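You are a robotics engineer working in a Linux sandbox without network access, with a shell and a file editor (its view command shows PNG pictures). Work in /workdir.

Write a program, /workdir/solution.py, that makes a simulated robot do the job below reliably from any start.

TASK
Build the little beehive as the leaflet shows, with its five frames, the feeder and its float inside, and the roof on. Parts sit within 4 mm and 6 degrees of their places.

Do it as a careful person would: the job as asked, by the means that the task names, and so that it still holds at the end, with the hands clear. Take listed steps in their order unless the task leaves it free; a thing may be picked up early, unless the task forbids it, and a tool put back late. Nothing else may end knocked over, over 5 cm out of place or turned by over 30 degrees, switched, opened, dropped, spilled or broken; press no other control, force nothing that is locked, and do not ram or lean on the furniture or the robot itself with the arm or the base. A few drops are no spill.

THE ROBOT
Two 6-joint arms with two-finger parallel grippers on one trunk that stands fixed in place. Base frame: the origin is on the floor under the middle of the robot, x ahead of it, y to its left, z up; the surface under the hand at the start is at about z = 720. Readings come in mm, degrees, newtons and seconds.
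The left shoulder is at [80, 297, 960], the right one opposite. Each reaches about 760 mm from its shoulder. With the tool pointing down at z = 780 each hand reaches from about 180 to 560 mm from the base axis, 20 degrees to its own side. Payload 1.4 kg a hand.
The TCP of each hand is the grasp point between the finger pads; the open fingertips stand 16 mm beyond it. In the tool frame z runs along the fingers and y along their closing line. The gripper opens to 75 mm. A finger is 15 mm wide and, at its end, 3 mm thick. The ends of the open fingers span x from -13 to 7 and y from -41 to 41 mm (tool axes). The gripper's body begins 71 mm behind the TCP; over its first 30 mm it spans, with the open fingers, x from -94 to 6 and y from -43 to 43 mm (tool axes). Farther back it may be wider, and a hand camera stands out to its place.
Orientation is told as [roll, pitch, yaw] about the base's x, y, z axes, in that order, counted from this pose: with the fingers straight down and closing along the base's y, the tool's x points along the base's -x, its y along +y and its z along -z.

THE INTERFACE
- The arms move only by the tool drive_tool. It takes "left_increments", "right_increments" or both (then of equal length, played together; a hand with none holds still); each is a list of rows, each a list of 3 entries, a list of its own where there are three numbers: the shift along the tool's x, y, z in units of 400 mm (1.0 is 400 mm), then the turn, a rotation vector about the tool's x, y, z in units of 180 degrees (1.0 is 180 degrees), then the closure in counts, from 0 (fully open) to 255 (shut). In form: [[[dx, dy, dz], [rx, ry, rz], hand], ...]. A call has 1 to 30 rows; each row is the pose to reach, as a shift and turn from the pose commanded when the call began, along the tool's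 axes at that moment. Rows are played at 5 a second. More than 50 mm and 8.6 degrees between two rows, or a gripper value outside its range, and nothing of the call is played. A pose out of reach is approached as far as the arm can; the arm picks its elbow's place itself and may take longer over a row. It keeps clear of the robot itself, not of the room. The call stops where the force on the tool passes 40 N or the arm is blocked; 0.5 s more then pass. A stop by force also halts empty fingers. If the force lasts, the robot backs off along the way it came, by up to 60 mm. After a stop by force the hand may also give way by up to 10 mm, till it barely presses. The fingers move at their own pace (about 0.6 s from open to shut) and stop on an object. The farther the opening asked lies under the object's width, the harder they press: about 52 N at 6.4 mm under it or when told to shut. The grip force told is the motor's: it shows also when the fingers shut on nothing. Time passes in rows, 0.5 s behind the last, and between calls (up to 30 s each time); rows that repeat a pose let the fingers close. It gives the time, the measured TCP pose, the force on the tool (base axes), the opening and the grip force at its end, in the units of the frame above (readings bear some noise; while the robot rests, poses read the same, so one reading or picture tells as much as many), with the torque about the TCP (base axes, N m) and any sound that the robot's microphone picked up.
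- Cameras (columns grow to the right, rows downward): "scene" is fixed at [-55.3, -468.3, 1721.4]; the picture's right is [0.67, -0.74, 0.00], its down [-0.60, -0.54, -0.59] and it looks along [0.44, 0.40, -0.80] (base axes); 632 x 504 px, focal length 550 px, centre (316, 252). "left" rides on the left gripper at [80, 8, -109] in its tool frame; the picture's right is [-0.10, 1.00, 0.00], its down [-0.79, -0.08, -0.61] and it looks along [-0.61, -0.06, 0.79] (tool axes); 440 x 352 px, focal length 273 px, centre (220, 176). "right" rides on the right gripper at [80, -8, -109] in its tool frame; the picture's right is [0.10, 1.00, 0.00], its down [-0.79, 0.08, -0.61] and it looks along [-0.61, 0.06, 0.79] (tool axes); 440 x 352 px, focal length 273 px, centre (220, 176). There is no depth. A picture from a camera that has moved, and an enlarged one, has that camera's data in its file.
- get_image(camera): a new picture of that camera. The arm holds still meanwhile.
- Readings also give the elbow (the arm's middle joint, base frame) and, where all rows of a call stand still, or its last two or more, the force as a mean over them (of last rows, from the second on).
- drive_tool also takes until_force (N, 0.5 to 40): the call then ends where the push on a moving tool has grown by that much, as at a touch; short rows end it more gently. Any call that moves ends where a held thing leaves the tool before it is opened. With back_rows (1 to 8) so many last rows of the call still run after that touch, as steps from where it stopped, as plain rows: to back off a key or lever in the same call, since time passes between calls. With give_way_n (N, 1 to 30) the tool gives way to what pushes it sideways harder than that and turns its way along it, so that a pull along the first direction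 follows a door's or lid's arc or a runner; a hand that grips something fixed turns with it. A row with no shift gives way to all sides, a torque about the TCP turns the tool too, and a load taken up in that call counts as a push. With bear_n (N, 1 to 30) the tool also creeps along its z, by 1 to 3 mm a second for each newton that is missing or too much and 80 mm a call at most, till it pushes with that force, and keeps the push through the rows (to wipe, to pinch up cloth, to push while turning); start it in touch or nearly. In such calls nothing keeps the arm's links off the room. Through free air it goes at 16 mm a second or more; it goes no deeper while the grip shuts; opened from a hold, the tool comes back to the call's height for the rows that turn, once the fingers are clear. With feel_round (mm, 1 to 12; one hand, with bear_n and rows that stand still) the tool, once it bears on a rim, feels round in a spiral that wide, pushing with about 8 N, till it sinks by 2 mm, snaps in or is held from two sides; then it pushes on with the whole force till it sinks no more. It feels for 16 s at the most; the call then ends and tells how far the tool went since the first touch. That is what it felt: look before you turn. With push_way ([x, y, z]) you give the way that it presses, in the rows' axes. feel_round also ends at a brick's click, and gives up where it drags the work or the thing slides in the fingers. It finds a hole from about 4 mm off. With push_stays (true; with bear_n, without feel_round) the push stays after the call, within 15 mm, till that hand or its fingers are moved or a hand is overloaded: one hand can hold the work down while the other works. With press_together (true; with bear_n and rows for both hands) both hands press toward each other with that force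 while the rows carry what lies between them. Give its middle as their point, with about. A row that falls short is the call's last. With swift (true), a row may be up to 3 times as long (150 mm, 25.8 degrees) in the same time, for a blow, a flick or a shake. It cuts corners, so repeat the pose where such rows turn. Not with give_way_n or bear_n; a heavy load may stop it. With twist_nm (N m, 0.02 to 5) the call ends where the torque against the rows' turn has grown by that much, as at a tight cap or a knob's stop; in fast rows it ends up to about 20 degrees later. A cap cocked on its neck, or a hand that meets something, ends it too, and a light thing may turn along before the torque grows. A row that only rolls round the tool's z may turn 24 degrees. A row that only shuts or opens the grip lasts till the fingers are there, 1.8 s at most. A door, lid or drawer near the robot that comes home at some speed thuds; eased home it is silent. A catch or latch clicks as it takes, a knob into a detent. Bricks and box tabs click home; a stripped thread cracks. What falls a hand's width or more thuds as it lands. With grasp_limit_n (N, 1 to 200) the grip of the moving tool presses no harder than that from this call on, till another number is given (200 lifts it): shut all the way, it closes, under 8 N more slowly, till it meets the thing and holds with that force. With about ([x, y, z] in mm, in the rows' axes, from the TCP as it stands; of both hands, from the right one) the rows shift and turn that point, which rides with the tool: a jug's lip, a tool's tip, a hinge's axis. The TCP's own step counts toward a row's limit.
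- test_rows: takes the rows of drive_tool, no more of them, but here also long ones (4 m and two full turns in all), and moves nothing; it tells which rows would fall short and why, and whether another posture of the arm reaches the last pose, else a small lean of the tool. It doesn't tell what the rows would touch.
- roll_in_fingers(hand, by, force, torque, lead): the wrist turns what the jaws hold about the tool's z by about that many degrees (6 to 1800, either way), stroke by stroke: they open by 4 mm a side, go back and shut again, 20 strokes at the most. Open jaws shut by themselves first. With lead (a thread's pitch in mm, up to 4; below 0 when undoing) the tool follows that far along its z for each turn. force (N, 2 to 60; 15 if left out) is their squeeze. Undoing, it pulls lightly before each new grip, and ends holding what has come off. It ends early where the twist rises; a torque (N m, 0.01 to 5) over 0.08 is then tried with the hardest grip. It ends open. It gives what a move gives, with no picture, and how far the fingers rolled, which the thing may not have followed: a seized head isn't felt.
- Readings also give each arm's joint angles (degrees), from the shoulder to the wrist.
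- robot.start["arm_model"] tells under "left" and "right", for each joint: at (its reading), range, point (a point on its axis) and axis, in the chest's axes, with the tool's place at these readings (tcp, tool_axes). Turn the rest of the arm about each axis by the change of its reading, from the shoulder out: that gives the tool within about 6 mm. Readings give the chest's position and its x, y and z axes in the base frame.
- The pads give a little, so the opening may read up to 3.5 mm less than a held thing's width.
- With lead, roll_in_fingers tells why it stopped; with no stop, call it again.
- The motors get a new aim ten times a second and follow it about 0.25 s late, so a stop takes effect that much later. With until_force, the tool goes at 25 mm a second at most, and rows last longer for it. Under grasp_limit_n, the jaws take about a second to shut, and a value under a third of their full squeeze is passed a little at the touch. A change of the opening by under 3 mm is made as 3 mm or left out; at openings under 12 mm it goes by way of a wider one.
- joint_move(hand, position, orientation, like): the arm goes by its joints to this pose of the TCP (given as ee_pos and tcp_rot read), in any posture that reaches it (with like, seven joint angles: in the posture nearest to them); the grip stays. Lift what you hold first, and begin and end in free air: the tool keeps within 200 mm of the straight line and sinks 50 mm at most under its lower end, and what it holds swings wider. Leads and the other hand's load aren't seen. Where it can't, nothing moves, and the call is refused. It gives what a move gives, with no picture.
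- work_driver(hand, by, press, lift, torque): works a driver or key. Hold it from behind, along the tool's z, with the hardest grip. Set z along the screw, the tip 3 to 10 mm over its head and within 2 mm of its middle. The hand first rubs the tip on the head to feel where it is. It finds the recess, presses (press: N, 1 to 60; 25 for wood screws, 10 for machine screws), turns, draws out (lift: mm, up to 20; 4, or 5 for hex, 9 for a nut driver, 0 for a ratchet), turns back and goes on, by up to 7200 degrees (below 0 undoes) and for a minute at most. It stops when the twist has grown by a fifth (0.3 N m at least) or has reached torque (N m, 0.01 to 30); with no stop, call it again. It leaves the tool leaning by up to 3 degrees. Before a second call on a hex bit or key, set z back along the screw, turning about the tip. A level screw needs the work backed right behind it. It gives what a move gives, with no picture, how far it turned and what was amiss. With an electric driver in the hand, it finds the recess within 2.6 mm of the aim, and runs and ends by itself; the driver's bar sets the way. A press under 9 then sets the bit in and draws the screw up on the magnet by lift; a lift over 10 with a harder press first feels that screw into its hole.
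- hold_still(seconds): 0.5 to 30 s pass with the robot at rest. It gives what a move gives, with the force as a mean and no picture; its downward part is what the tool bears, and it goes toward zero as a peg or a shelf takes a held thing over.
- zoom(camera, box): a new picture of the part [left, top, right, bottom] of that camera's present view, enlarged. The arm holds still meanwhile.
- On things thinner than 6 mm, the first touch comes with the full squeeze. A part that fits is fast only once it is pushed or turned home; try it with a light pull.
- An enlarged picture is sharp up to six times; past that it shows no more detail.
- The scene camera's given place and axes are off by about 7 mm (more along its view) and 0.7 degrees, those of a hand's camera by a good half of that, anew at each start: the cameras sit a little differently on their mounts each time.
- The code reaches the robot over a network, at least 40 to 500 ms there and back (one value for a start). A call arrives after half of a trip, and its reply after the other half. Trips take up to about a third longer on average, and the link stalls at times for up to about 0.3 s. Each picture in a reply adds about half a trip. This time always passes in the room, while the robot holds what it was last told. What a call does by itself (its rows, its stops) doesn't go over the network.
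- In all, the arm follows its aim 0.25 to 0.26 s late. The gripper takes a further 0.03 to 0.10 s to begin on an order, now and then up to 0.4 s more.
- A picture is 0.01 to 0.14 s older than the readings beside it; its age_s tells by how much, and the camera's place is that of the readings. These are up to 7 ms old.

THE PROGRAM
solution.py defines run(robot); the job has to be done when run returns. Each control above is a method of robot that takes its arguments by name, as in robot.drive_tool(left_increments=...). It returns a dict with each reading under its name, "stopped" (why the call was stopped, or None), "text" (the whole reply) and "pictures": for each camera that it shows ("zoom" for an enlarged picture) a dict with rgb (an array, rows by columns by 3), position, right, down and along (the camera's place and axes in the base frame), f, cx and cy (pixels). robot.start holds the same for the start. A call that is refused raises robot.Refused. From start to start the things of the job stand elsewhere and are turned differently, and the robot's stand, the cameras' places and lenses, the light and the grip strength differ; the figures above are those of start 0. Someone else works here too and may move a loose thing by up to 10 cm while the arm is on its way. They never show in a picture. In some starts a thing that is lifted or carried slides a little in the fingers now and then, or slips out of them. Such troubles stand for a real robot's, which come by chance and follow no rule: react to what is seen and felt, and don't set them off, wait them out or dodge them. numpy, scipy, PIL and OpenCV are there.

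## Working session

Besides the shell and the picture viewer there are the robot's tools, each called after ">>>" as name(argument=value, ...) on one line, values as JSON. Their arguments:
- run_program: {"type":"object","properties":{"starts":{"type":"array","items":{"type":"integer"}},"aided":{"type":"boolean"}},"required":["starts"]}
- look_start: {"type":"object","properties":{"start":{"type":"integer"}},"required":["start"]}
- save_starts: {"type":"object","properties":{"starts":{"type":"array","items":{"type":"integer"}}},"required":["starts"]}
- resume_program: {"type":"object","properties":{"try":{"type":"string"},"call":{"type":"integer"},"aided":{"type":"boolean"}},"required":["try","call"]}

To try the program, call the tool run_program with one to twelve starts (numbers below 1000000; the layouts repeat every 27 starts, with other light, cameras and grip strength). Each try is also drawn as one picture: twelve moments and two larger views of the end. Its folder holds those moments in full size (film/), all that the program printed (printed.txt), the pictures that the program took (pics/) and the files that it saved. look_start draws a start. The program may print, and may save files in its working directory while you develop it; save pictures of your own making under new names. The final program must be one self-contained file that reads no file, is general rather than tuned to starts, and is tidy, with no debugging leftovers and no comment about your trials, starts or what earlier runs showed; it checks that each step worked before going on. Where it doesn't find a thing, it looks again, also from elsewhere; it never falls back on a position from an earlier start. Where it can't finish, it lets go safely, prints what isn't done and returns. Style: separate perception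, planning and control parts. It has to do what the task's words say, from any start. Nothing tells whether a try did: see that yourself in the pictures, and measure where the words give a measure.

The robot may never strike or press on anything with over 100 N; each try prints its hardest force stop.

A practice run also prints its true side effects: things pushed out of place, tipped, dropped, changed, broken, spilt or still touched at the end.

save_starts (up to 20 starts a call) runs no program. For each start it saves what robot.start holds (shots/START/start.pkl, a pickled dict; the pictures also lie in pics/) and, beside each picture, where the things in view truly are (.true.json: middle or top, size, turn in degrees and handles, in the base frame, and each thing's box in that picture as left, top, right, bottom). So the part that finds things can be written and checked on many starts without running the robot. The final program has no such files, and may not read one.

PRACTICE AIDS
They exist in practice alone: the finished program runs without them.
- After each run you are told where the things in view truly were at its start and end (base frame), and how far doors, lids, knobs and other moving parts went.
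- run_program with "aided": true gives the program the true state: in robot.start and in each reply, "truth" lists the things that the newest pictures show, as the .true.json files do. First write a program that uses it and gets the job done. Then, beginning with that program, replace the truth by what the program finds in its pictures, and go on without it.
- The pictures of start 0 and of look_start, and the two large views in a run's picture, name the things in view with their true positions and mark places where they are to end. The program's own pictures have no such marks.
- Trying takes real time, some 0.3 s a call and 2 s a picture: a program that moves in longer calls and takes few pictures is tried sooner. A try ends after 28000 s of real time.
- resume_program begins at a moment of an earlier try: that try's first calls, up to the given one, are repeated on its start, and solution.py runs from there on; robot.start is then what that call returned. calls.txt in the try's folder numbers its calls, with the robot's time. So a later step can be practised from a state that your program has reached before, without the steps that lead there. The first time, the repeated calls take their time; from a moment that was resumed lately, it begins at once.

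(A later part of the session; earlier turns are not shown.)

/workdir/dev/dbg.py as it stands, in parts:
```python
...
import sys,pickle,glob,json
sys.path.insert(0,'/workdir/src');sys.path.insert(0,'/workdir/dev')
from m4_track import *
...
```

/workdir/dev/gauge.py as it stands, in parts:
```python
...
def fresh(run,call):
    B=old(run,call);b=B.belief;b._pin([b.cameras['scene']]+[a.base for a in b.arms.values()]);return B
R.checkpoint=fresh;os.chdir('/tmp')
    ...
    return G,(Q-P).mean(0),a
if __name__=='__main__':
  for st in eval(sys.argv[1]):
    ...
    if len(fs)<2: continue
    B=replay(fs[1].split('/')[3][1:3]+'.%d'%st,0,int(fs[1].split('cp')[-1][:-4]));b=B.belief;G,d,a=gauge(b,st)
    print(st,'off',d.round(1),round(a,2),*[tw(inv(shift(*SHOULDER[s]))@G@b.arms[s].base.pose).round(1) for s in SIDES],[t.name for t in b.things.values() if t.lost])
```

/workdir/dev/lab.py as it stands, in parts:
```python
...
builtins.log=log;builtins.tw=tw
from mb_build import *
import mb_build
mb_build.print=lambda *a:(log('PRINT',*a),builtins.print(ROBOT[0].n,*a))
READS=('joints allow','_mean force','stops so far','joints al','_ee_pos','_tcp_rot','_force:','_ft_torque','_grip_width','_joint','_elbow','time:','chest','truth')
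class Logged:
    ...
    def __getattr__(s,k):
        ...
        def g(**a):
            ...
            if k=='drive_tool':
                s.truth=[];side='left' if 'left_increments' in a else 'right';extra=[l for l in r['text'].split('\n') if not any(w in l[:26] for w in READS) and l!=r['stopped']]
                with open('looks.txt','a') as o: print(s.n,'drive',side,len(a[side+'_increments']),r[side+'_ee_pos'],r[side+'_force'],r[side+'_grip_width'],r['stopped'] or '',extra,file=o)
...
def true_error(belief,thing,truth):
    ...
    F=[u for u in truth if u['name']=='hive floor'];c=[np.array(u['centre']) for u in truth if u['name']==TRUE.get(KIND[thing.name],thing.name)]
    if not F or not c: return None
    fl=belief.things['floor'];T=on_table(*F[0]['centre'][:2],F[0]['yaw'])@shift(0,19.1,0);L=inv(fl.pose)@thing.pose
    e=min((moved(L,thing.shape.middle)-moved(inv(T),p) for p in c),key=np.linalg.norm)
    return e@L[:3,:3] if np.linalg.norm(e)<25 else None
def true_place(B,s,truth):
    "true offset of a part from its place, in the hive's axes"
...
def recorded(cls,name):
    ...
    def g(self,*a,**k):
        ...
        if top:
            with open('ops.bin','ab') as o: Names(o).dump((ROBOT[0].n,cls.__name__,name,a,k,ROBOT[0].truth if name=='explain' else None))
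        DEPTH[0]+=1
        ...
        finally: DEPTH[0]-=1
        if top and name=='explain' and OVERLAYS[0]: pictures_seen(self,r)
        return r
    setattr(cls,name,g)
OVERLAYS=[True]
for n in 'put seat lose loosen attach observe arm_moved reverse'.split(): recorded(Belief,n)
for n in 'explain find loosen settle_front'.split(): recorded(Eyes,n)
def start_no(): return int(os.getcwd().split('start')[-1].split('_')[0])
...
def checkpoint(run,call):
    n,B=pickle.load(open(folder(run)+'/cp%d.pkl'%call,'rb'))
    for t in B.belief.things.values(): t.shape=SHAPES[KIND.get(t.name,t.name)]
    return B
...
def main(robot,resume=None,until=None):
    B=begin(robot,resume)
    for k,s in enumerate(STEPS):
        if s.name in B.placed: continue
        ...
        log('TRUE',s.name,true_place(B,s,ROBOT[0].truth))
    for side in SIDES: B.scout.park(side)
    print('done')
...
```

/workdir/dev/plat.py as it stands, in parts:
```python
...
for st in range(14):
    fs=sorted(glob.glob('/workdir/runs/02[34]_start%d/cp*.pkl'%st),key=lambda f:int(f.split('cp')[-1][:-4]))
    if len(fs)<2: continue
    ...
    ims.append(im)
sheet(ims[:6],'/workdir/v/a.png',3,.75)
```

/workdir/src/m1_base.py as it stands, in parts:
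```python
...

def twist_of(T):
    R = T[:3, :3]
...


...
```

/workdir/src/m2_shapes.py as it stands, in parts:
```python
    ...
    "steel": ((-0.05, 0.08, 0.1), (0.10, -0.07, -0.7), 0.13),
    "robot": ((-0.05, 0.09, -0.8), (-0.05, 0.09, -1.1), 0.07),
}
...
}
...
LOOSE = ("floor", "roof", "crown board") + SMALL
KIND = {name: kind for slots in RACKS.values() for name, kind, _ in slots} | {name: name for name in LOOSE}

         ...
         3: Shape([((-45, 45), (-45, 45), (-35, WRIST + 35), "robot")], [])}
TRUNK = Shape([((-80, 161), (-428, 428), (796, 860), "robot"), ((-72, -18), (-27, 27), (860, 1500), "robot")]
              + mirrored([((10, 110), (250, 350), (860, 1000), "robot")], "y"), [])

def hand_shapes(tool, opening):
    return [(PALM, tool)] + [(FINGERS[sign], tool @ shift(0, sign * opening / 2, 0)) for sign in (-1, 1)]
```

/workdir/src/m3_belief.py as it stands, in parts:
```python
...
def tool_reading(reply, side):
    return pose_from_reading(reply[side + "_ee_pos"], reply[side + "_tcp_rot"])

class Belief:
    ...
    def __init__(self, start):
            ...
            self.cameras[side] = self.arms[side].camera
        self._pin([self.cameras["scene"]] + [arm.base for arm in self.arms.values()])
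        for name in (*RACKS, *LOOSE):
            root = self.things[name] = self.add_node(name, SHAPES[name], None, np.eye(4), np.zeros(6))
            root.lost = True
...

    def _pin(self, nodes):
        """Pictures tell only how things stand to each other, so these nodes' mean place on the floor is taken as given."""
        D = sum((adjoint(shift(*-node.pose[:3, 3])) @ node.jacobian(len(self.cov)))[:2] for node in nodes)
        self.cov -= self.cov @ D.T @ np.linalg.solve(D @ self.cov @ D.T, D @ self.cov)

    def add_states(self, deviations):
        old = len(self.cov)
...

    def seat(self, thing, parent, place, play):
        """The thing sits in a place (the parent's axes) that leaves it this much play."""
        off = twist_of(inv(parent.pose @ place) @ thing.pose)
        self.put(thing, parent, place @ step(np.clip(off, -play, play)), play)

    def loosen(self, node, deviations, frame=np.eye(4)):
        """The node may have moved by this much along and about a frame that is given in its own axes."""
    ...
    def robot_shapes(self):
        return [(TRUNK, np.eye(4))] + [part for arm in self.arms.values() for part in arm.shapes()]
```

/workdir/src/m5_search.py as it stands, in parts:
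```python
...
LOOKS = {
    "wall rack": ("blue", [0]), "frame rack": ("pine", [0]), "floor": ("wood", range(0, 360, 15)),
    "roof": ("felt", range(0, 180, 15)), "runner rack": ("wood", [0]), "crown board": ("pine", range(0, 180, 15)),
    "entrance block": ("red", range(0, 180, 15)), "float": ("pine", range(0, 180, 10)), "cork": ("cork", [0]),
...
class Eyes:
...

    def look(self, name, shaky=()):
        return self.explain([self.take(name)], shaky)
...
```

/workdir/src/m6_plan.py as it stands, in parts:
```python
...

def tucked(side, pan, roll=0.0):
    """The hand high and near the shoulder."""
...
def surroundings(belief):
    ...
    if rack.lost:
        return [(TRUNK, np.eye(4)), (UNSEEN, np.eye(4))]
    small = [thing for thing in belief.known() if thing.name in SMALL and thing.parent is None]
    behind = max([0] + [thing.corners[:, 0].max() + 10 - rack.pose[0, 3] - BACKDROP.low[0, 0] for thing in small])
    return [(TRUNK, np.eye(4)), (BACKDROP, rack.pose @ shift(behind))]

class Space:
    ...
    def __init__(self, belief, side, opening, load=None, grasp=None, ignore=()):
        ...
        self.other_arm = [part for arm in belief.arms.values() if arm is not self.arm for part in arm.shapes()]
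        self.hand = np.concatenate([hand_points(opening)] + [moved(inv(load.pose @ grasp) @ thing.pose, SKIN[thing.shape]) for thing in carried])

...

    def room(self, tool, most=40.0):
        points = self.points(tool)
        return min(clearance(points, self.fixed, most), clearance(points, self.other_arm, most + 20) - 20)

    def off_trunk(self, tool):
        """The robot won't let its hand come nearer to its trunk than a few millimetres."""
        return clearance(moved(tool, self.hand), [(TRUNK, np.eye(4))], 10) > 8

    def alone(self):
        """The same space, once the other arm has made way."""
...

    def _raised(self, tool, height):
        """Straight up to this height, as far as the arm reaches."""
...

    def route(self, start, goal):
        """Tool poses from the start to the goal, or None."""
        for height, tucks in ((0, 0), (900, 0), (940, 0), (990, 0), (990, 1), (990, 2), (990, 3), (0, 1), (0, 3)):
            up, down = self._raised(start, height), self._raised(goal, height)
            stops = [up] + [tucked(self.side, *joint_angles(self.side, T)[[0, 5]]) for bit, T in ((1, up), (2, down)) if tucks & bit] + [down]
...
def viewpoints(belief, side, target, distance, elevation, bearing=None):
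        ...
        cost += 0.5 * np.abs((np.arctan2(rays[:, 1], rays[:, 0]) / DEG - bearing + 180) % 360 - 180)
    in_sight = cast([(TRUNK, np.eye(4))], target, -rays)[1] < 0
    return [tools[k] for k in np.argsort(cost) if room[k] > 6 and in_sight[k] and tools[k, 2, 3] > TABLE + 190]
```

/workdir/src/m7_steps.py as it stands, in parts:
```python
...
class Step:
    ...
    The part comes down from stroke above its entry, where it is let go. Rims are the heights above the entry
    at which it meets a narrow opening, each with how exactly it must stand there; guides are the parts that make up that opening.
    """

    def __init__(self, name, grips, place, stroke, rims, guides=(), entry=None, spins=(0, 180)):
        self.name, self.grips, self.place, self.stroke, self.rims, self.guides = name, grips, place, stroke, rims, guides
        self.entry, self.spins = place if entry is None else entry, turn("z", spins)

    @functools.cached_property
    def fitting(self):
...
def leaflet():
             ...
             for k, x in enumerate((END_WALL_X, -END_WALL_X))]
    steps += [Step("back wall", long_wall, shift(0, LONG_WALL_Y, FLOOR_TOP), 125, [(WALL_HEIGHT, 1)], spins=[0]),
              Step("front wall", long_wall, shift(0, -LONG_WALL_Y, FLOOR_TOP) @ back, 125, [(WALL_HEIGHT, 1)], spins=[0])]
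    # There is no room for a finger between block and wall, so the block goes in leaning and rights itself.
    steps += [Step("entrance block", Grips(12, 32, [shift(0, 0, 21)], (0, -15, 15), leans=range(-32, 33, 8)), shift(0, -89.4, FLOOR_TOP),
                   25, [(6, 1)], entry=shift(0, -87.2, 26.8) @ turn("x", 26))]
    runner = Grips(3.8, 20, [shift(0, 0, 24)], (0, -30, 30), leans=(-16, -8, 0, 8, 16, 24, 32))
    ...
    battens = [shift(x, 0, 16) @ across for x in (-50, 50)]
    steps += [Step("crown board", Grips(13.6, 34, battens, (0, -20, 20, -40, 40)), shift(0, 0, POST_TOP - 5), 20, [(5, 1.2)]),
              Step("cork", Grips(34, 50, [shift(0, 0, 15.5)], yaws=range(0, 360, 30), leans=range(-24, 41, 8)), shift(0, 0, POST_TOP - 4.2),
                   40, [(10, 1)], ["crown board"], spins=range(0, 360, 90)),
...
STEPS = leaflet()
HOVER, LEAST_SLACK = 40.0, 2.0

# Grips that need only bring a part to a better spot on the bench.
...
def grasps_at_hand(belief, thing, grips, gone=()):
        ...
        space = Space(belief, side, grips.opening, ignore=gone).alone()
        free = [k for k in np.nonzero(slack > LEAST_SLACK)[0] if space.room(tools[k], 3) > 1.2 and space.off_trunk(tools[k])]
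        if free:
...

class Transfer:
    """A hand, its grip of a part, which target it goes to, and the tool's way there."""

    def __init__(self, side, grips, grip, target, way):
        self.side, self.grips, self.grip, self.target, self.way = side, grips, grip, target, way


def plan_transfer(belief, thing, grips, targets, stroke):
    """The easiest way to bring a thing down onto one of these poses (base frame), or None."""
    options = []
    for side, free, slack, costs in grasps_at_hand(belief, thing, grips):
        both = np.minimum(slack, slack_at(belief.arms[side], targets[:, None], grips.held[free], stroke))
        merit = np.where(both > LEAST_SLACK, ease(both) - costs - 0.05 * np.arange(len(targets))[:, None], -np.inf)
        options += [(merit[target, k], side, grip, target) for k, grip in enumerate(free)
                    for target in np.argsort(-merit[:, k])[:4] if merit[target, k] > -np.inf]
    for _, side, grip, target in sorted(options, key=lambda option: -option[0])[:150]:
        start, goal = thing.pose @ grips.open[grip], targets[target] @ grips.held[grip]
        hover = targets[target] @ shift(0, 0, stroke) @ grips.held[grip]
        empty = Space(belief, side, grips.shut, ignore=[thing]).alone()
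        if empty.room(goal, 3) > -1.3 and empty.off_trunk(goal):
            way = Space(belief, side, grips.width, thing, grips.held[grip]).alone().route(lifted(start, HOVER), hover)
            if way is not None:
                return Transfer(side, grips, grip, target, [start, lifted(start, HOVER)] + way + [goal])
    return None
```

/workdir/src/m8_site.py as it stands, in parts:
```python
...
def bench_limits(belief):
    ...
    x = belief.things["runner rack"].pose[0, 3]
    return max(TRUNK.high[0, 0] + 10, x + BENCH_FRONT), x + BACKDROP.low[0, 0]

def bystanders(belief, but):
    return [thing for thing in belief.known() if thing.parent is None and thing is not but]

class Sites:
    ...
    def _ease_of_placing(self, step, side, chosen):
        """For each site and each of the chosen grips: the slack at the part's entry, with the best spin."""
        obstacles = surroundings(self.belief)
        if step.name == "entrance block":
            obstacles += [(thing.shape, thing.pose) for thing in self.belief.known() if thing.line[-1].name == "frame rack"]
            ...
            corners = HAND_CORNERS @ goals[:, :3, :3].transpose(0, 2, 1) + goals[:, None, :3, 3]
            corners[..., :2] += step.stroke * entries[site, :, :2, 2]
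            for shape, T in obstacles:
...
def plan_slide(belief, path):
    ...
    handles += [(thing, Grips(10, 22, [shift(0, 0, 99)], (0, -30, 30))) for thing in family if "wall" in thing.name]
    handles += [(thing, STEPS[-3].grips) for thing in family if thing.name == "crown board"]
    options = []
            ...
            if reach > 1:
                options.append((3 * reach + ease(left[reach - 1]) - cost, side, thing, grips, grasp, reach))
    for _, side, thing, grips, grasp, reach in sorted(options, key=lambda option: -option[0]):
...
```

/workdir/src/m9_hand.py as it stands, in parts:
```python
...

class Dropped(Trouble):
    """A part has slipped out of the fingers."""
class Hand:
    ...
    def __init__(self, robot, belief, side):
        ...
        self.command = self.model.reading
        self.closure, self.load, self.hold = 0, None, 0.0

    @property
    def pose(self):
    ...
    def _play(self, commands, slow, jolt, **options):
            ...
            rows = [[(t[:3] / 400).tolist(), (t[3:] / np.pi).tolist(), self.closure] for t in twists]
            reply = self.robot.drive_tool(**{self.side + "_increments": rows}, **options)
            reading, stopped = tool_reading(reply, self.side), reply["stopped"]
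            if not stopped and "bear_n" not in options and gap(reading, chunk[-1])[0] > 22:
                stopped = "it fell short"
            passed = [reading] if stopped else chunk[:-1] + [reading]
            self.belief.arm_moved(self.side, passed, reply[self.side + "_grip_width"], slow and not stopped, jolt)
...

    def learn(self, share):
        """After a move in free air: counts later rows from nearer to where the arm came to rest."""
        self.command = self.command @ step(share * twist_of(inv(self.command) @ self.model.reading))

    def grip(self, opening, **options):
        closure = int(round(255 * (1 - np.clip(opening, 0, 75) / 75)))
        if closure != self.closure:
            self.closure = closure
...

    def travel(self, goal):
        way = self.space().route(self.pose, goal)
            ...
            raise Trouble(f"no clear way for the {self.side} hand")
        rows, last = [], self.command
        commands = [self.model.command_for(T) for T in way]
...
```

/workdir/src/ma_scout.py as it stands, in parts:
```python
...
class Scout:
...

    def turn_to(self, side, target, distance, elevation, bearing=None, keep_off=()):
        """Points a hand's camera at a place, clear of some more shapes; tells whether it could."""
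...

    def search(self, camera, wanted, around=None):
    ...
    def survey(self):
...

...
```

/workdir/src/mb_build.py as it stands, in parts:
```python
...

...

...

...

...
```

```bash
cd /workdir/dev; cat > /tmp/e.py <<'E'
import sys;sys.path.insert(0,'/workdir/dev')
from sub import *
sub('m2_shapes.py','''    "robot": ((-0.05''','''    "paint": ((-0.05, 0.11, -0.6), (-0.05, 0.11, -1.1), 0.07),
    "robot": ((-0.05''')
cut('m2_shapes.py','TRUNK = Shape(','def hand_shapes','''PLATFORM_FRONT = 162.0
PLATFORM = Shape([((-80, PLATFORM_FRONT), (-428, 428), (796, 860), "paint")],
                 [((PLATFORM_FRONT, y, z), (PLATFORM_FRONT, y + 400, z)) for y in (-400, 0) for z in (796.2, 859.8)])
POSTS = Shape([((-72, -18), (-27, 27), (860, 1500), "robot")] + mirrored([((10, 110), (250, 350), (860, 1000), "robot")], "y"), [])
TRUNK = [(PLATFORM, np.eye(4)), (POSTS, np.eye(4))]


''')
sub('m3_belief.py','[(TRUNK, np.eye(4))] + [part','TRUNK[1:] + [part')
cut('m3_belief.py','        self._pin([','        for name in (*RACKS','''        self._pin([self.cameras["scene"]] + [arm.base for arm in self.arms.values()])
        self.things["platform"] = self.add_node("platform", PLATFORM, None, np.eye(4), spread((0.3, 0, 1.5), (0.1, 0, 0.1)))
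''')
cut('m3_belief.py','    def _pin(','    def add_states','''    def _pin(self, nodes):
        """The platform's edge fixes the base frame but for its y, so these nodes' mean y is taken as given."""
        D = sum((adjoint(shift(*-node.pose[:3, 3])) @ node.jacobian(len(self.cov)))[1] for node in nodes)
        self.cov -= np.outer(self.cov @ D, D @ self.cov) / (D @ self.cov @ D)

''')
sub('m6_plan.py','[(TRUNK, np.eye(4)), (UNSEEN, np.eye(4))]','TRUNK + [(UNSEEN, np.eye(4))]')
sub('m6_plan.py','[(TRUNK, np.eye(4)), (BACKDROP, rack.pose @ shift(behind))]','TRUNK + [(BACKDROP, rack.pose @ shift(behind))]')
sub('m6_plan.py','cast([(TRUNK, np.eye(4))], target','cast(TRUNK, target')
cut('m6_plan.py','    def room(self','    def alone','''    def room(self, tool, most=40.0):
        points = self.points(tool)
        room = min(clearance(points, self.fixed, most), clearance(points, self.other_arm, most + 20) - 20)
        if clearance(points[:len(self.hand)], TRUNK) < 40:  # the robot guards its trunk by where it reads its hand to be
            room = min(room, clearance(moved(self.arm.command_for(tool), self.bare_hand), TRUNK, most + 4) - 4)
        return room

''')
sub('m6_plan.py','''        self.hand = np.concatenate([hand_points(opening)] + [''','''        self.bare_hand = hand_points(opening)
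        self.hand = np.concatenate([self.bare_hand] + [''')
sub('m7_steps.py',' and space.off_trunk(tools[k])','')
sub('m7_steps.py',' and empty.off_trunk(goal)','')
sub('m8_site.py','TRUNK.high[0, 0]','PLATFORM_FRONT',2)
sub('m8_site.py','if thing.parent is None and thing is not but]','if thing.parent is None and thing is not but and thing.shape is not PLATFORM]')
sub('m2_shapes.py','''KIND = {name: kind''','''KIND = {name: kind''')
sub('/workdir/dev/lab.py','t.shape=SHAPES[KIND.get(t.name,t.name)]',"t.shape=PLATFORM if t.name=='platform' else SHAPES[KIND.get(t.name,t.name)]")
sub('/workdir/dev/gauge.py',"B=old(run,call);b=B.belief;b._pin([b.cameras['scene']]+[a.base for a in b.arms.values()]);return B",
"B=old(run,call);b=B.belief;b._pin([b.cameras['scene']]+[a.base for a in b.arms.values()]);b.things['platform']=b.add_node('platform',PLATFORM,None,np.eye(4),spread((0.3,0,1.5),(0.1,0,0.1)));return B")
sub('/workdir/dev/gauge.py',"[t.name for t in b.things.values() if t.lost])","[t.name for t in b.things.values() if t.lost],tw(b.things['platform'].pose).round(1))")
E
python3 /tmp/e.py;  bash par.sh gauge.py "range(14)"
```

```text
0 off [ 0.9 -1.9] 0.01 [ 1.6 -1.9 -1.9  0.1 -0.9  0. ] [ 0.5 -4.8  0.5 -0.1 -0.6 -0.1] [] [ 0.  -0.  -1.2  0.  -0.   0. ]
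2 off [ 1.3 -0.5] 0.01 [-7.9 -0.7 -0.6 -0.  -0.6 -0. ] [-0.7  0.2 -2.1 -0.1 -0.4  0. ] [] [ 0.1 -0.  -0.9 -0.  -0.   0. ]
4 off [142.4 105.3] 0.01 [145.3 106.2  -1.2  -0.   -0.7   0. ] [141.2 107.5   0.   -0.   -0.8   0.1] ['runner rack'] [ 0.  -0.  -0.7 -0.  -0.   0. ]
8 off [ 1.3 -3.9] 0.01 [-0.8 -3.5 -3.3 -0.2 -0.9 -0.1] [13.6  1.4 -3.4  0.1 -0.9  0.1] [] [-0.   0.  -1.2  0.1 -0.   0. ]
10 off [ 1.1 -0.7] 0.02 [ 4.5 -4.5 -2.4 -0.2 -1.5 -0.2] [ 5.8 -3.7 -0.5 -0.1 -0.9 -0.1] [] [-0.   0.  -1.5 -0.  -0.   0.1]
12 off [1.  1.1] 0.0 [-4.8 -0.3 -1.7 -0.  -0.5 -0. ] [ 4.6  0.4 -0.1  0.2 -0.9  0.1] [] [ 0.   0.  -1.1 -0.   0.  -0. ]
1 off [ 1.1 -3.7] 0.01 [ 3.2 -1.2 -1.5  0.  -0.7 -0. ] [ 2.8 -4.1  0.3  0.2 -1.7 -0.1] [] [-0.  -0.  -1.1 -0.  -0.   0. ]
3 off [5.  2.2] 0.27 [ 1.3  2.  -1.  -0.  -0.9  0.3] [10.8  2.3 -4.5  0.2 -1.5  0.4] [] [ 0.   0.   7.5 -0.4 -0.   0.8]
5 off [6.7 4.2] 0.33 [ 8.2  1.  -2.9  0.  -0.2  0.1] [19.3 -2.8  7.4 -0.  -0.7  0.3] [] [-0.1  0.  -2.3  0.8  0.   1.1]
7 off [ 1.5 -4.2] -0.04 [10.3 -2.1  1.8  0.2 -0.8 -0. ] [ 1.8 -3.6  1.5 -0.  -1.1 -0.1] ['entrance block'] [-0.1 -0.  -2.2 -0.2 -0.  -0. ]
11 off [1.  1.3] 0.0 [-3.2  1.3 -0.7 -0.  -1.2 -0. ] [-8.3 -3.5  1.   0.  -0.9 -0.1] [] [ 0.1 -0.  -0.9  0.1 -0.  -0. ]
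13 off [ 1.1 -0.6] 0.01 [ 7.4  1.  -3.1  0.  -0.7  0.1] [ 4.1 -0.2 -2.5  0.  -1.   0.1] [] [-0.  -0.  -1.3 -0.   0.   0. ]
```

```bash
cd /workdir/dev; cat > /tmp/g.py <<'E'
import sys;sys.path.insert(0,'/workdir/dev')
from gauge import *
for run in ('23.3','24.5'):
    ims=[];last=[np.zeros(6)]
    def each(B,n,s,truth):
        p=B.belief.things['platform'];t=tw(p.pose)
        if s.seen([p])[1]>5: print(run,n,s.pictures[0].camera.name,'%.2f/%d'%s.seen([p]),t.round(1))
        if n<3 or np.abs((t-last[0])*[1,1,1,5,5,5]).max()>1.2: ims.append(overlay(s,s.pictures[0],1)); 
        last[0]=t
    replay(run,0,66,each=each);cv2.imwrite('/tmp/%s.png'%run,np.hstack([cv2.resize(i,(440,352)) for i in (ims*3)[:3]])[...,::-1])
cv2.imwrite('/workdir/v/a.png',np.vstack([cv2.imread('/tmp/%s.png'%r) for r in ('23.3','24.5')]))
E
OMP_NUM_THREADS=1 python3 /tmp/g.py | head -40
```

```text
9 front 91.3 48.2
36 front 65.8 56.7
40 front 78.9 50.2
44 front 50.3 1.5
49 front 61.0 28.9
19 front 73.0 39.3
54 front 63.9 39.4
58 front 65.6 36.2
62 front 58.2 37.8
23.3 3 scene camera 0.74/57 [ 0. -0.  0. -0. -0.  0.]
23.3 9 left camera 0.75/29 [ 0.   0.   4.5 -0.   0.   0.6]
23.3 13 scene camera 0.75/58 [ 0.   0.   4.7 -0.   0.   0.7]
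23.3 25 scene camera 0.76/60 [ 0.   0.   4.5 -0.   0.   0.8]
23.3 27 right camera 0.31/67 [ 0.   0.   5.  -0.1 -0.   0.8]
23.3 29 right camera 0.27/38 [ 0.   0.   4.9 -0.1 -0.   0.8]
23.3 33 left camera 0.60/78 [ 0.   0.   4.6 -0.1 -0.   0.8]
23.3 36 left camera 0.02/9 [ 0.   0.   4.6 -0.1 -0.   0.8]
23.3 40 left camera 0.48/37 [ 0.   0.   7.2 -0.3 -0.   0.8]
23.3 44 right camera 0.07/20 [ 0.   0.   7.3 -0.3 -0.   0.8]
23.3 54 left camera 0.31/77 [ 0.   0.   6.1 -0.2 -0.   0.8]
23.3 57 left camera 0.21/57 [ 0.   0.   5.9 -0.1 -0.   0.8]
23.3 59 left camera 0.21/53 [ 0.   0.   5.9 -0.1 -0.   0.8]
23.3 64 left camera 0.23/39 [ 0.   0.   5.8 -0.1 -0.   0.8]
24.5 7 left camera 0.62/6 [-0.  -0.  -1.8 -0.  -0.   0. ]
24.5 17 left camera 0.75/28 [-0.  -0.  -2.1  0.1  0.   0.3]
24.5 19 left camera 0.36/63 [-0.  -0.  -0.7  0.2  0.   0.6]
24.5 22 scene camera 0.87/14 [-0.1 -0.  -0.7  0.3  0.   0.7]
24.5 36 left camera 0.72/23 [-0.1 -0.  -0.5  0.4  0.   0.7]
24.5 41 scene camera 0.87/13 [-0.1 -0.  -0.7  0.5  0.   1. ]
24.5 43 left camera 0.02/40 [-0.1 -0.  -0.9  0.5  0.   1. ]
24.5 49 right camera 0.35/72 [-0.1  0.  -1.7  0.7  0.   0.9]
24.5 54 left camera 0.34/48 [-0.1  0.  -2.2  0.8  0.   1. ]
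24.5 56 left camera 0.00/10 [-0.1  0.  -2.2  0.8  0.   1.1]
24.5 58 left camera 0.34/110 [-0.1  0.  -2.2  0.8  0.   1.1]
24.5 62 right camera 0.22/107 [-0.1  0.  -2.2  0.8  0.   1.1]
```

View /workdir/v/a.png

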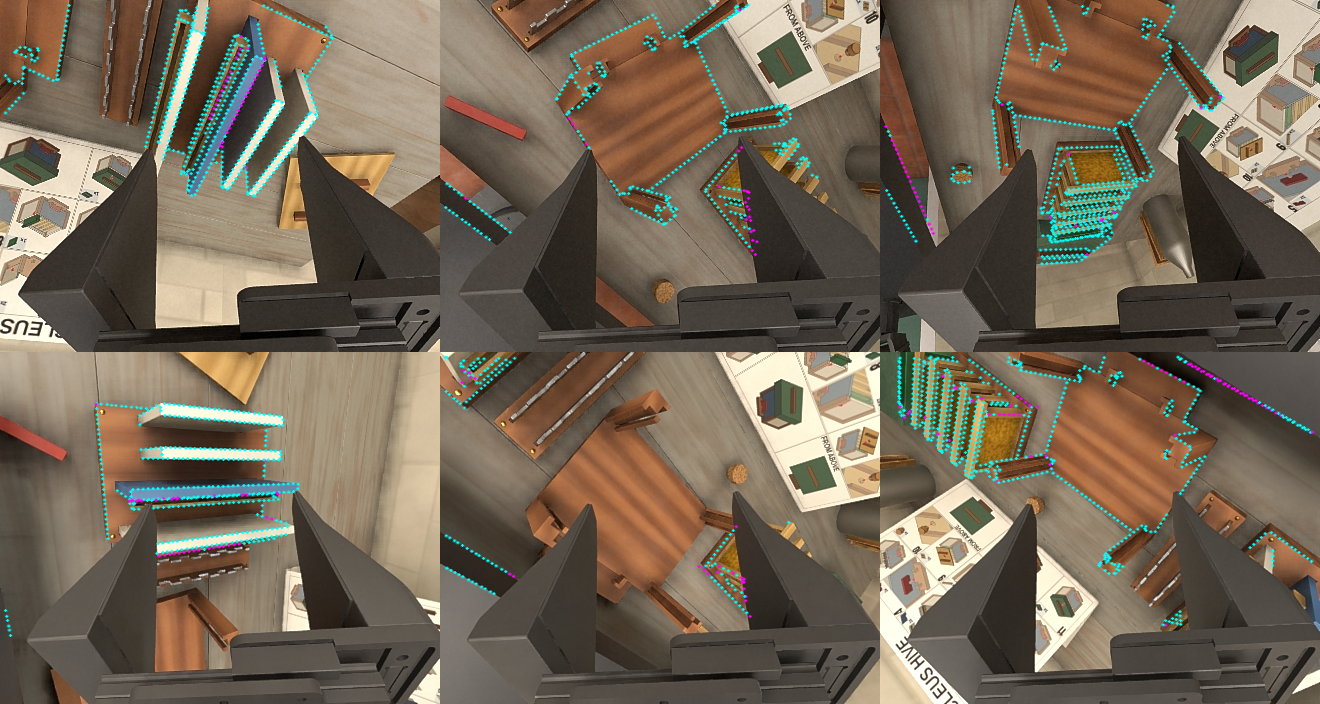

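```bash
cd /workdir/dev; cat > /tmp/e.py <<'E'
import sys;sys.path.insert(0,'/workdir/dev')
from sub import *
cut('m2_shapes.py','PLATFORM_FRONT = ','POSTS = ','''PLATFORM_FRONT = 163.0
PLATFORM_BOX = [((-80, PLATFORM_FRONT), (-428, 428), (796, 859), "paint")]
PLATFORM = Shape(PLATFORM_BOX, [])
PLATFORM_EDGE = Shape(PLATFORM_BOX, [((PLATFORM_FRONT, -400, 858.9), (PLATFORM_FRONT, 400, 858.9))])
''')
cut('m3_belief.py','    def _pin(','    def add_states','''    def _pin(self, nodes):
        """Pictures tell only how things stand to each other, so these nodes' mean place on the floor is taken as given."""
        D = sum((adjoint(shift(*-node.pose[:3, 3])) @ node.jacobian(len(self.cov)))[:2] for node in nodes)
        self.cov -= self.cov @ D.T @ np.linalg.solve(D @ self.cov @ D.T, D @ self.cov)

''')
sub('m3_belief.py','np.eye(4), spread((0.3, 0, 1.5), (0.1, 0, 0.1)))','np.eye(4), spread((5, 0, 0), 0))')
sub('m5_search.py','''    def look(self, name, shaky=()):''','''    def measure_platform(self):
        """Only the fixed camera sees the edge of the robot's platform clearly enough."""
        platform = self.belief.things["platform"]
        platform.shape = PLATFORM_EDGE
        self.look("scene")
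        platform.shape = PLATFORM

    def look(self, name, shaky=()):''')
sub('m6_plan.py','TRUNK + [(UNSEEN','TRUNK[1:] + [(UNSEEN')
sub('m6_plan.py','TRUNK + [(BACKDROP','TRUNK[1:] + [(BACKDROP')
sub('m8_site.py','''        obstacles = surroundings(self.belief)
''','''        obstacles = surroundings(self.belief) + TRUNK[:1]
''')
sub('ma_scout.py','''                self.confirm(things[name], side, elevation, aside)
''','''                self.confirm(things[name], side, elevation, aside)
        self.park("right")
        self.eyes.measure_platform()
''')
sub('/workdir/dev/gauge.py',"spread((0.3,0,1.5),(0.1,0,0.1))","spread((5,0,0),0)")
sub('/workdir/dev/gauge.py',"b=B.belief;G,d,a=gauge(b,st)","""b=B.belief;G,d,a=gauge(b,st);L=pickle.load(open(f'/workdir/shots/{st}/start.pkl','rb'))
    for s in SIDES: b.arms[s].reading=tool_reading(L,s);b.arms[s].refresh()
    p=b.things['platform'];p.shape=PLATFORM_EDGE;f=B.eyes.explain([B.eyes.picture_from('scene',L['pictures']['scene'])]);print(st,'platform err',(p.pose[0,3]+d[0]).round(1),'%.2f/%d'%f.seen([p]),'was',d.round(1));continue""")
E
python3 /tmp/e.py;  bash par.sh gauge.py "range(14)"
```

```text
0 platform err -0.1 0.74/55 was [ 0.1 -2.1]
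2 platform err 1.7 0.72/44 was [-3.1 -1. ]
4 platform err 142.1 0.92/62 was [141.4 105.2]
8 platform err 0.1 0.88/31 was [ 3.4 -4. ]
10 platform err 4.1 0.19/37 was [ 4.1 -0.7]
12 platform err 0.1 0.94/49 was [-0.6  1. ]
59 front 68.3 31.6
19 front 67.5 38.7
84 front 72.3 35.6
88 front 83.4 35.6
91 front 68.7 46.1
96 front 70.0 43.2
10 front 51.7 20.8
44 front 69.0 31.0
48 front 69.8 18.0
51 front 77.6 50.4
56 front 90.6 62.8
9 front 75.6 43.1
43 front 57.9 30.3
47 front 73.2 59.1
51 front 42.6 4.3
56 front 72.4 37.1
1 platform err 0.2 0.79/44 was [ 4.3 -4. ]
3 platform err 0.8 0.86/51 was [ 5.  -0.2]
5 platform err -0.8 0.92/12 was [9.1 1.1]
7 platform err -0.8 0.93/47 was [ 7.3 -3.7]
11 platform err -0.2 0.78/21 was [-4.3  1.4]
13 platform err -0.2 0.93/23 was [ 4.7 -0.5]
5
67 front 57.7 32.1
20 front 65.8 30.8
54 front 74.6 54.4
58 front 76.7 50.0
61 front 60.2 38.8
66 front 77.5 42.4
9 front 68.4 33.5
43 front 69.1 26.3
47 front 77.5 30.0
51 front 81.9 69.0
56 front 75.9 47.3
17 front 63.1 30.6
57 front 72.0 32.4
61 front 74.9 31.1
65 front 68.2 51.3
70 front 75.4 44.2
```

```bash
cd /workdir; cat runs/02[34]_*/log.txt | awk '/ placed /{s=$NF} / TRUE /{k=$3; if(k=="end"||k=="back"||k=="front")k="wall"; a[k]=a[k]" "s} END{for(k in a)print k, substr(a[k],1,420)}'
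```

```text
crown  0.89/775 0.88/695 0.90/697 0.88/672 0.89/731 0.89/758 0.87/675
runner  0.76/156 0.78/208 0.72/178 0.80/178 0.80/129 0.79/137 0.81/178 0.73/186 0.79/145 0.63/154 0.75/171 0.60/96 0.78/188 0.59/151 0.71/74 0.75/208
feeder  0.63/202 0.74/252 0.56/192 0.72/126 0.69/194 0.77/191 0.63/239
entrance  0.86/58 0.88/70 0.89/68 0.14/79 0.14/94 0.88/60 0.85/99 0.88/63
cork  0.90/59 0.92/44 0.81/48 0.90/51 0.92/46 0.93/44
frame  0.75/192 0.75/269 0.75/260 0.73/253 0.60/134 0.72/236 0.70/254 0.71/260 0.69/271 0.76/192 0.80/277 0.80/248 0.79/269 0.67/112 0.63/129 0.78/203 0.83/266 0.81/265 0.83/247 0.81/64 0.77/254 0.74/295 0.78/65 0.78/88 0.73/122 0.77/320 0.78/327 0.79/286 0.73/124 0.71/134 0.78/219 0.75/197 0.78/191 0.73/282 0.82/105 0.74/188 0.75/188 0.72/188 0.66/191 0.66/154
wall  0.85/157 0.85/124 0.78/259 0.80/460 0.61/39 0.84/123 0.84/376 0.76/471 0.86/129 0.91/129 0.84/256 0.77/383 0.88/128 0.90/152 0.84/331 0.63/322 0.85/48 0.86/113 0.89/381 0.87/151 0.87/155 0.83/355 0.53/282 0.90/196 0.90/145 0.84/384 0.75/187 0.87/129 0.88/162 0.83/383 0.63/294 0.87/118 0.88/145 0.84/362 0.59/283 0.89/207 0.91/163 0.86/401 0.83/489 0.88/161 0.91/141 0.85/307 0.76/504
roof  0.86/514 0.86/396 0.87/551 0.80/473 0.87/485
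float  0.65/43 0.59/11 0.46/37 0.75/32 0.80/21 0.58/15 0.57/40
```

```bash
cd /workdir/dev; cat > /tmp/e.py <<'E'
import sys;sys.path.insert(0,'/workdir/dev')
from sub import *
# ---- perception
sub('m5_search.py','''    def measure_platform(self):''','''    def choose(self, pictures, thing, guesses):
        """Sets a thing at the guess (parent, local pose, deviations) that the pictures bear out best, the first if in doubt.

        Returns the share of its edges that were found there, and their number.
        """
        before, results = self.belief.snapshot(), []
        for k, guess in enumerate(guesses):
            self.belief.restore(before)
            self.belief.put(thing, *guess)
            share, count = self._fit(pictures).seen([thing])
            results.append(((share - 0.4) * count * (0.85 if k else 1) - 2 * (k > 0), share, count, self.belief.snapshot()))
        log("choose", thing.name, *["%.2f/%d" % r[1:3] for r in results])
        _, share, count, best = max(results, key=lambda result: result[0])
        self.belief.restore(best)
        return share, count

    def measure_platform(self):''')
sub('m3_belief.py','''    def seat(self, thing, parent, place, play):
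        """The thing sits in a place (the parent's axes) that leaves it this much play."""
        off = twist_of(inv(parent.pose @ place) @ thing.pose)
        self.put(thing, parent, place @ step(np.clip(off, -play, play)), play)

''','')
# ---- planning
cut('m6_plan.py','    return [tools[k] for k in np.argsort(cost)',None,'''    return [tools[k] for k in np.argsort(cost) if room[k] > 6 and in_sight[k] and tools[k, 2, 3] > TABLE + 190]


def arm_shapes(side, tool, opening):
    """What an arm takes up at this tool pose."""
    links = link_poses(shift(*SHOULDER[side]), joint_angles(side, tool))
    return hand_shapes(tool, opening) + [(shape, links[k]) for k, shape in LINKS.items()]


class Stage:
    """A part in a hand at the poses where it matters most, as the other hand's camera would see it."""

    IN_FINGERS = spread((3, 0.3, 3), (0.3, 4, 0.3))

    def __init__(self, belief, side, thing, grasp, poses, opening):
        still = [(other.shape, other.pose) for other in belief.known() if thing not in other.line] + TRUNK
        self.shape, self.grasp, self.poses = thing.shape, grasp, poses
        self.scenes = [still + [(thing.shape, pose)] + arm_shapes(side, pose @ grasp, opening) for pose in poses]
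        self.middle = np.mean([moved(pose, thing.shape.middle) for pose in poses], axis=0)

    def vagueness(self, eye):
        """How unsure (mm) the part's corners stay when it is seen from this point."""
        every = max(1, len(self.shape.points) // 150)
        points, along = self.shape.points[::every], self.shape.along[::every]
        corners = np.concatenate([adjoint(shift(*-corner) @ self.grasp)[:3] for corner in self.shape.corners])
        total = 0.0
        for pose, shapes in zip(self.poses, self.scenes):
            rays = moved(pose, points) - eye
            across = np.cross(rays @ pose[:3, :3], along) / np.linalg.norm(rays, axis=1)[:, None]
            rows = np.c_[across, np.cross(points, across)][cast(shapes, eye, rays)[0] > 0.996] @ adjoint(self.grasp)
            cov = np.linalg.inv(np.diag(self.IN_FINGERS ** -2.0) + 0.3 * every * rows.T @ rows)
            total += np.sqrt(((corners @ cov) * corners).sum(1).max())
        return total / len(self.poses)
''')
sub('m7_steps.py','''    at which it meets a narrow opening, each with how exactly it must stand there; guides are the parts that make up that opening.
    """

    def __init__(self, name, grips, place, stroke, rims, guides=(), entry=None, spins=(0, 180)):
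        self.name, self.grips, self.place, self.stroke, self.rims, self.guides = name, grips, place, stroke, rims, guides
        self.entry, self.spins = place if entry is None else entry, turn("z", spins)
''','''    at which it meets a narrow opening, each with how exactly it must stand there; guides are the parts that make up
    that opening. A part that ends farther from its place than within is set in again.
    """

    def __init__(self, name, grips, place, stroke, rims, guides=(), entry=None, spins=(0, 180), within=3.3):
        self.name, self.grips, self.place, self.stroke, self.rims, self.guides = name, grips, place, stroke, rims, guides
        self.entry, self.spins, self.within = place if entry is None else entry, turn("z", spins), within
''')
sub('m7_steps.py','spins=[0])','spins=[0], within=2.0)',2)
sub('m7_steps.py','20, [(5, 1.2)]),','20, [(5, 1)], within=2.2),')
sub('m7_steps.py','shift(0, -89.4, FLOOR_TOP)','shift(0, -88.4, FLOOR_TOP)')
sub('m7_steps.py','25, [(6, 1)], entry','25, [(6, 0.6)], entry')
sub('m7_steps.py','yaws=range(0, 360, 30), leans=range(-24, 41, 8))','yaws=range(0, 360, 30), leans=range(-24, 33, 8))')
sub('m7_steps.py','''HOVER, LEAST_SLACK = 40.0, 2.0
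''','''STEP = {step.name: step for step in STEPS}
HOVER, LEAST_SLACK = 40.0, 2.0
SWAY = 45.0  # the hand needs room this far along a leaning part's axis, at the same height, to push the part upright
''')
cut('m7_steps.py','class Transfer:',None,'''class Transfer:
    """A hand, its grip of a part, which target it goes to, and the tool's way there."""

    def __init__(self, side, grips, grip, target, way):
        self.side, self.grips, self.grip, self.target, self.way = side, grips, grip, target, way
        self.open, self.held = grips.open[grip], grips.held[grip]


def plan_transfer(belief, thing, grips, targets, stroke, failed=()):
    """The easiest way to bring a thing down onto one of these poses (base frame), unlike the failed ones; or None."""
    options = []
    for side, free, slack, costs in grasps_at_hand(belief, thing, grips):
        for plan in failed:
            costs = costs + [6.0 * (plan.side == side and gap(plan.open, grips.open[grip])[1] < 13) for grip in free]
        both = np.minimum(slack, slack_at(belief.arms[side], targets[:, None], grips.held[free], stroke))
        merit = np.where(both > LEAST_SLACK, ease(both) - costs - 0.05 * np.arange(len(targets))[:, None], -np.inf)
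        options += [(merit[target, k], side, grip, target) for k, grip in enumerate(free)
                    for target in np.argsort(-merit[:, k])[:4] if merit[target, k] > -np.inf]
    for _, side, grip, target in sorted(options, key=lambda option: -option[0])[:150]:
        start, goal = thing.pose @ grips.open[grip], targets[target] @ grips.held[grip]
        hover = targets[target] @ shift(0, 0, stroke) @ grips.held[grip]
        empty = Space(belief, side, grips.shut, ignore=belief.family(thing)).alone()
        if empty.room(goal, 3) > -1.3 and empty.room(shift(*SWAY * targets[target, :2, 2]) @ goal, 3) > -1.3:
            way = Space(belief, side, grips.width, thing, grips.held[grip]).alone().route(lifted(start, HOVER), hover)
            if way is not None:
                return Transfer(side, grips, grip, target, [start, lifted(start, HOVER)] + way + [goal])
    return None
''')
sub('m8_site.py','corners[..., :2] += step.stroke * entries','corners[..., :2] += SWAY * entries')
sub('m8_site.py','STEPS[-3].grips','STEP[thing.name].grips')
sub('m8_site.py','''                options.append((3 * reach + ease(left[reach - 1]) - cost, side''','''                cost += 12 * (thing.name in ("back wall", "front wall", "crown board"))  # these would shift in their seats
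                options.append((3 * reach + ease(left[reach - 1]) - cost, side''')
# ---- control
sub('m9_hand.py','''        self.closure, self.load, self.hold = 0, None, 0.0
''','''        self.closure, self.load, self.hold = 0, None, 0.0
        self.last_miss = np.zeros(6)
''')
cut('m9_hand.py','    def learn(self','    def grip(','''    def learn(self, share):
        """After a move in free air: counts later rows from nearer to where the arm came to rest, the more so where it sticks."""
        miss = twist_of(inv(self.command) @ self.model.reading)
        stuck = miss * self.last_miss > 0.6 * self.last_miss ** 2
        self.command, self.last_miss = self.command @ step(np.where(stuck, max(share, 0.7), share) * miss), miss

''')
sub('m9_hand.py','''            reply = self.robot.drive_tool(**{self.side + "_increments": rows}, **options)
''','''            try:
                reply = self.robot.drive_tool(**{self.side + "_increments": rows}, **options)
            except self.robot.Refused as refusal:
                raise Trouble(f"a move was refused: {refusal}") from refusal
''')
cut('m9_hand.py','    def travel(self','        rows, last = [], self.command','''    def rise(self, height):
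        """Goes straight up, as far as the arm reaches."""
        self.move((highest(self.model, self.pose, self.pose[2, 3] + height), self.SLOW), jolt=0.1)

    def travel(self, goal):
        way = self.space().route(self.pose, goal)
        if way is None:
            raise NoWay(f"no clear way for the {self.side} hand")
''')
sub('m9_hand.py','''class Dropped(Trouble):''','''class NoWay(Trouble):
    """An arm can't get where it should."""


class Dropped(Trouble):''')
cut('m6_plan.py','    def _raised(self','    def route(','')
sub('m6_plan.py','self._raised(start, height), self._raised(goal, height)','highest(self.arm, start, height), highest(self.arm, goal, height)')
sub('m6_plan.py','''def tucked(side''','''def highest(arm, tool, height):
    """The tool raised straight up to this height, as far as the arm reaches."""
    rises = np.arange(10, height - tool[2, 3] + 10, 10)
    return lifted(tool, max(itertools.takewhile(lambda rise: arm.slack(lifted(tool, rise)) > 2, rises), default=0))


def tucked(side''')
cut('ma_scout.py','    def turn_to(self','    def search(self','''    def _go_to_first(self, side, tools, keep_off=()):
        """Takes a hand to the first of these poses that is well clear, also of some more shapes; tells whether there was one."""
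        hand = self.hands[side]
        space, tries = hand.space(), 0
        for tool in tools:
            if tries < 12 and space.room(tool) > 30 and clearance(space.points(tool), keep_off, 45) >= 45:
                if tool is hand.pose:
                    return True
                tries += 1
                if space.route(hand.pose, tool):
                    hand.travel(tool)
                    return True
        return False

    def turn_to(self, side, target, distance, elevation, bearing=None):
        """Points a hand's camera at a place; tells whether it could."""
        return self._go_to_first(side, viewpoints(self.belief, side, target, distance, elevation, bearing)[:150])

''')
cut('ma_scout.py','    def watch(self',None,'''    def watch(self, side, stage, keep_off):
        """Sets a hand where its camera best sees a part go in, out of the way of these shapes; else parks it."""
        hand = self.hands[side]
        hand.grip(75)
        tools = viewpoints(self.belief, side, stage.middle, 400, 35)
        tools = tools[::max(1, len(tools) // 160)]
        ratings = [stage.vagueness((tool @ hand.model.mount)[:3, 3]) for tool in tools]
        uv, depth = self.eyes.picture_from(side, self.eyes.lenses[side]).project(stage.middle)
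        if 300 < depth < 560 and np.abs(uv - (220, 100)).max() < 65:
            tools, ratings = tools + [hand.pose], ratings + [0.8 * stage.vagueness(hand.model.camera.pose[:3, 3])]
        if self._go_to_first(side, [tools[k] for k in np.argsort(ratings)], keep_off):
            log("watch", side, "%.2f best %.2f scene %.2f" % (stage.vagueness(hand.model.camera.pose[:3, 3]), min(ratings), stage.vagueness(self.belief.cameras["scene"].pose[:3, 3])))
            return True
        self.park(side)
        return False
''')
E
python3 /tmp/e.py
cat > ../src/mb_handle.py <<'E'
from ma_scout import *

# ======================================================================================
# Control 3: handling a part. One hand works while the other one's camera watches.
# ======================================================================================


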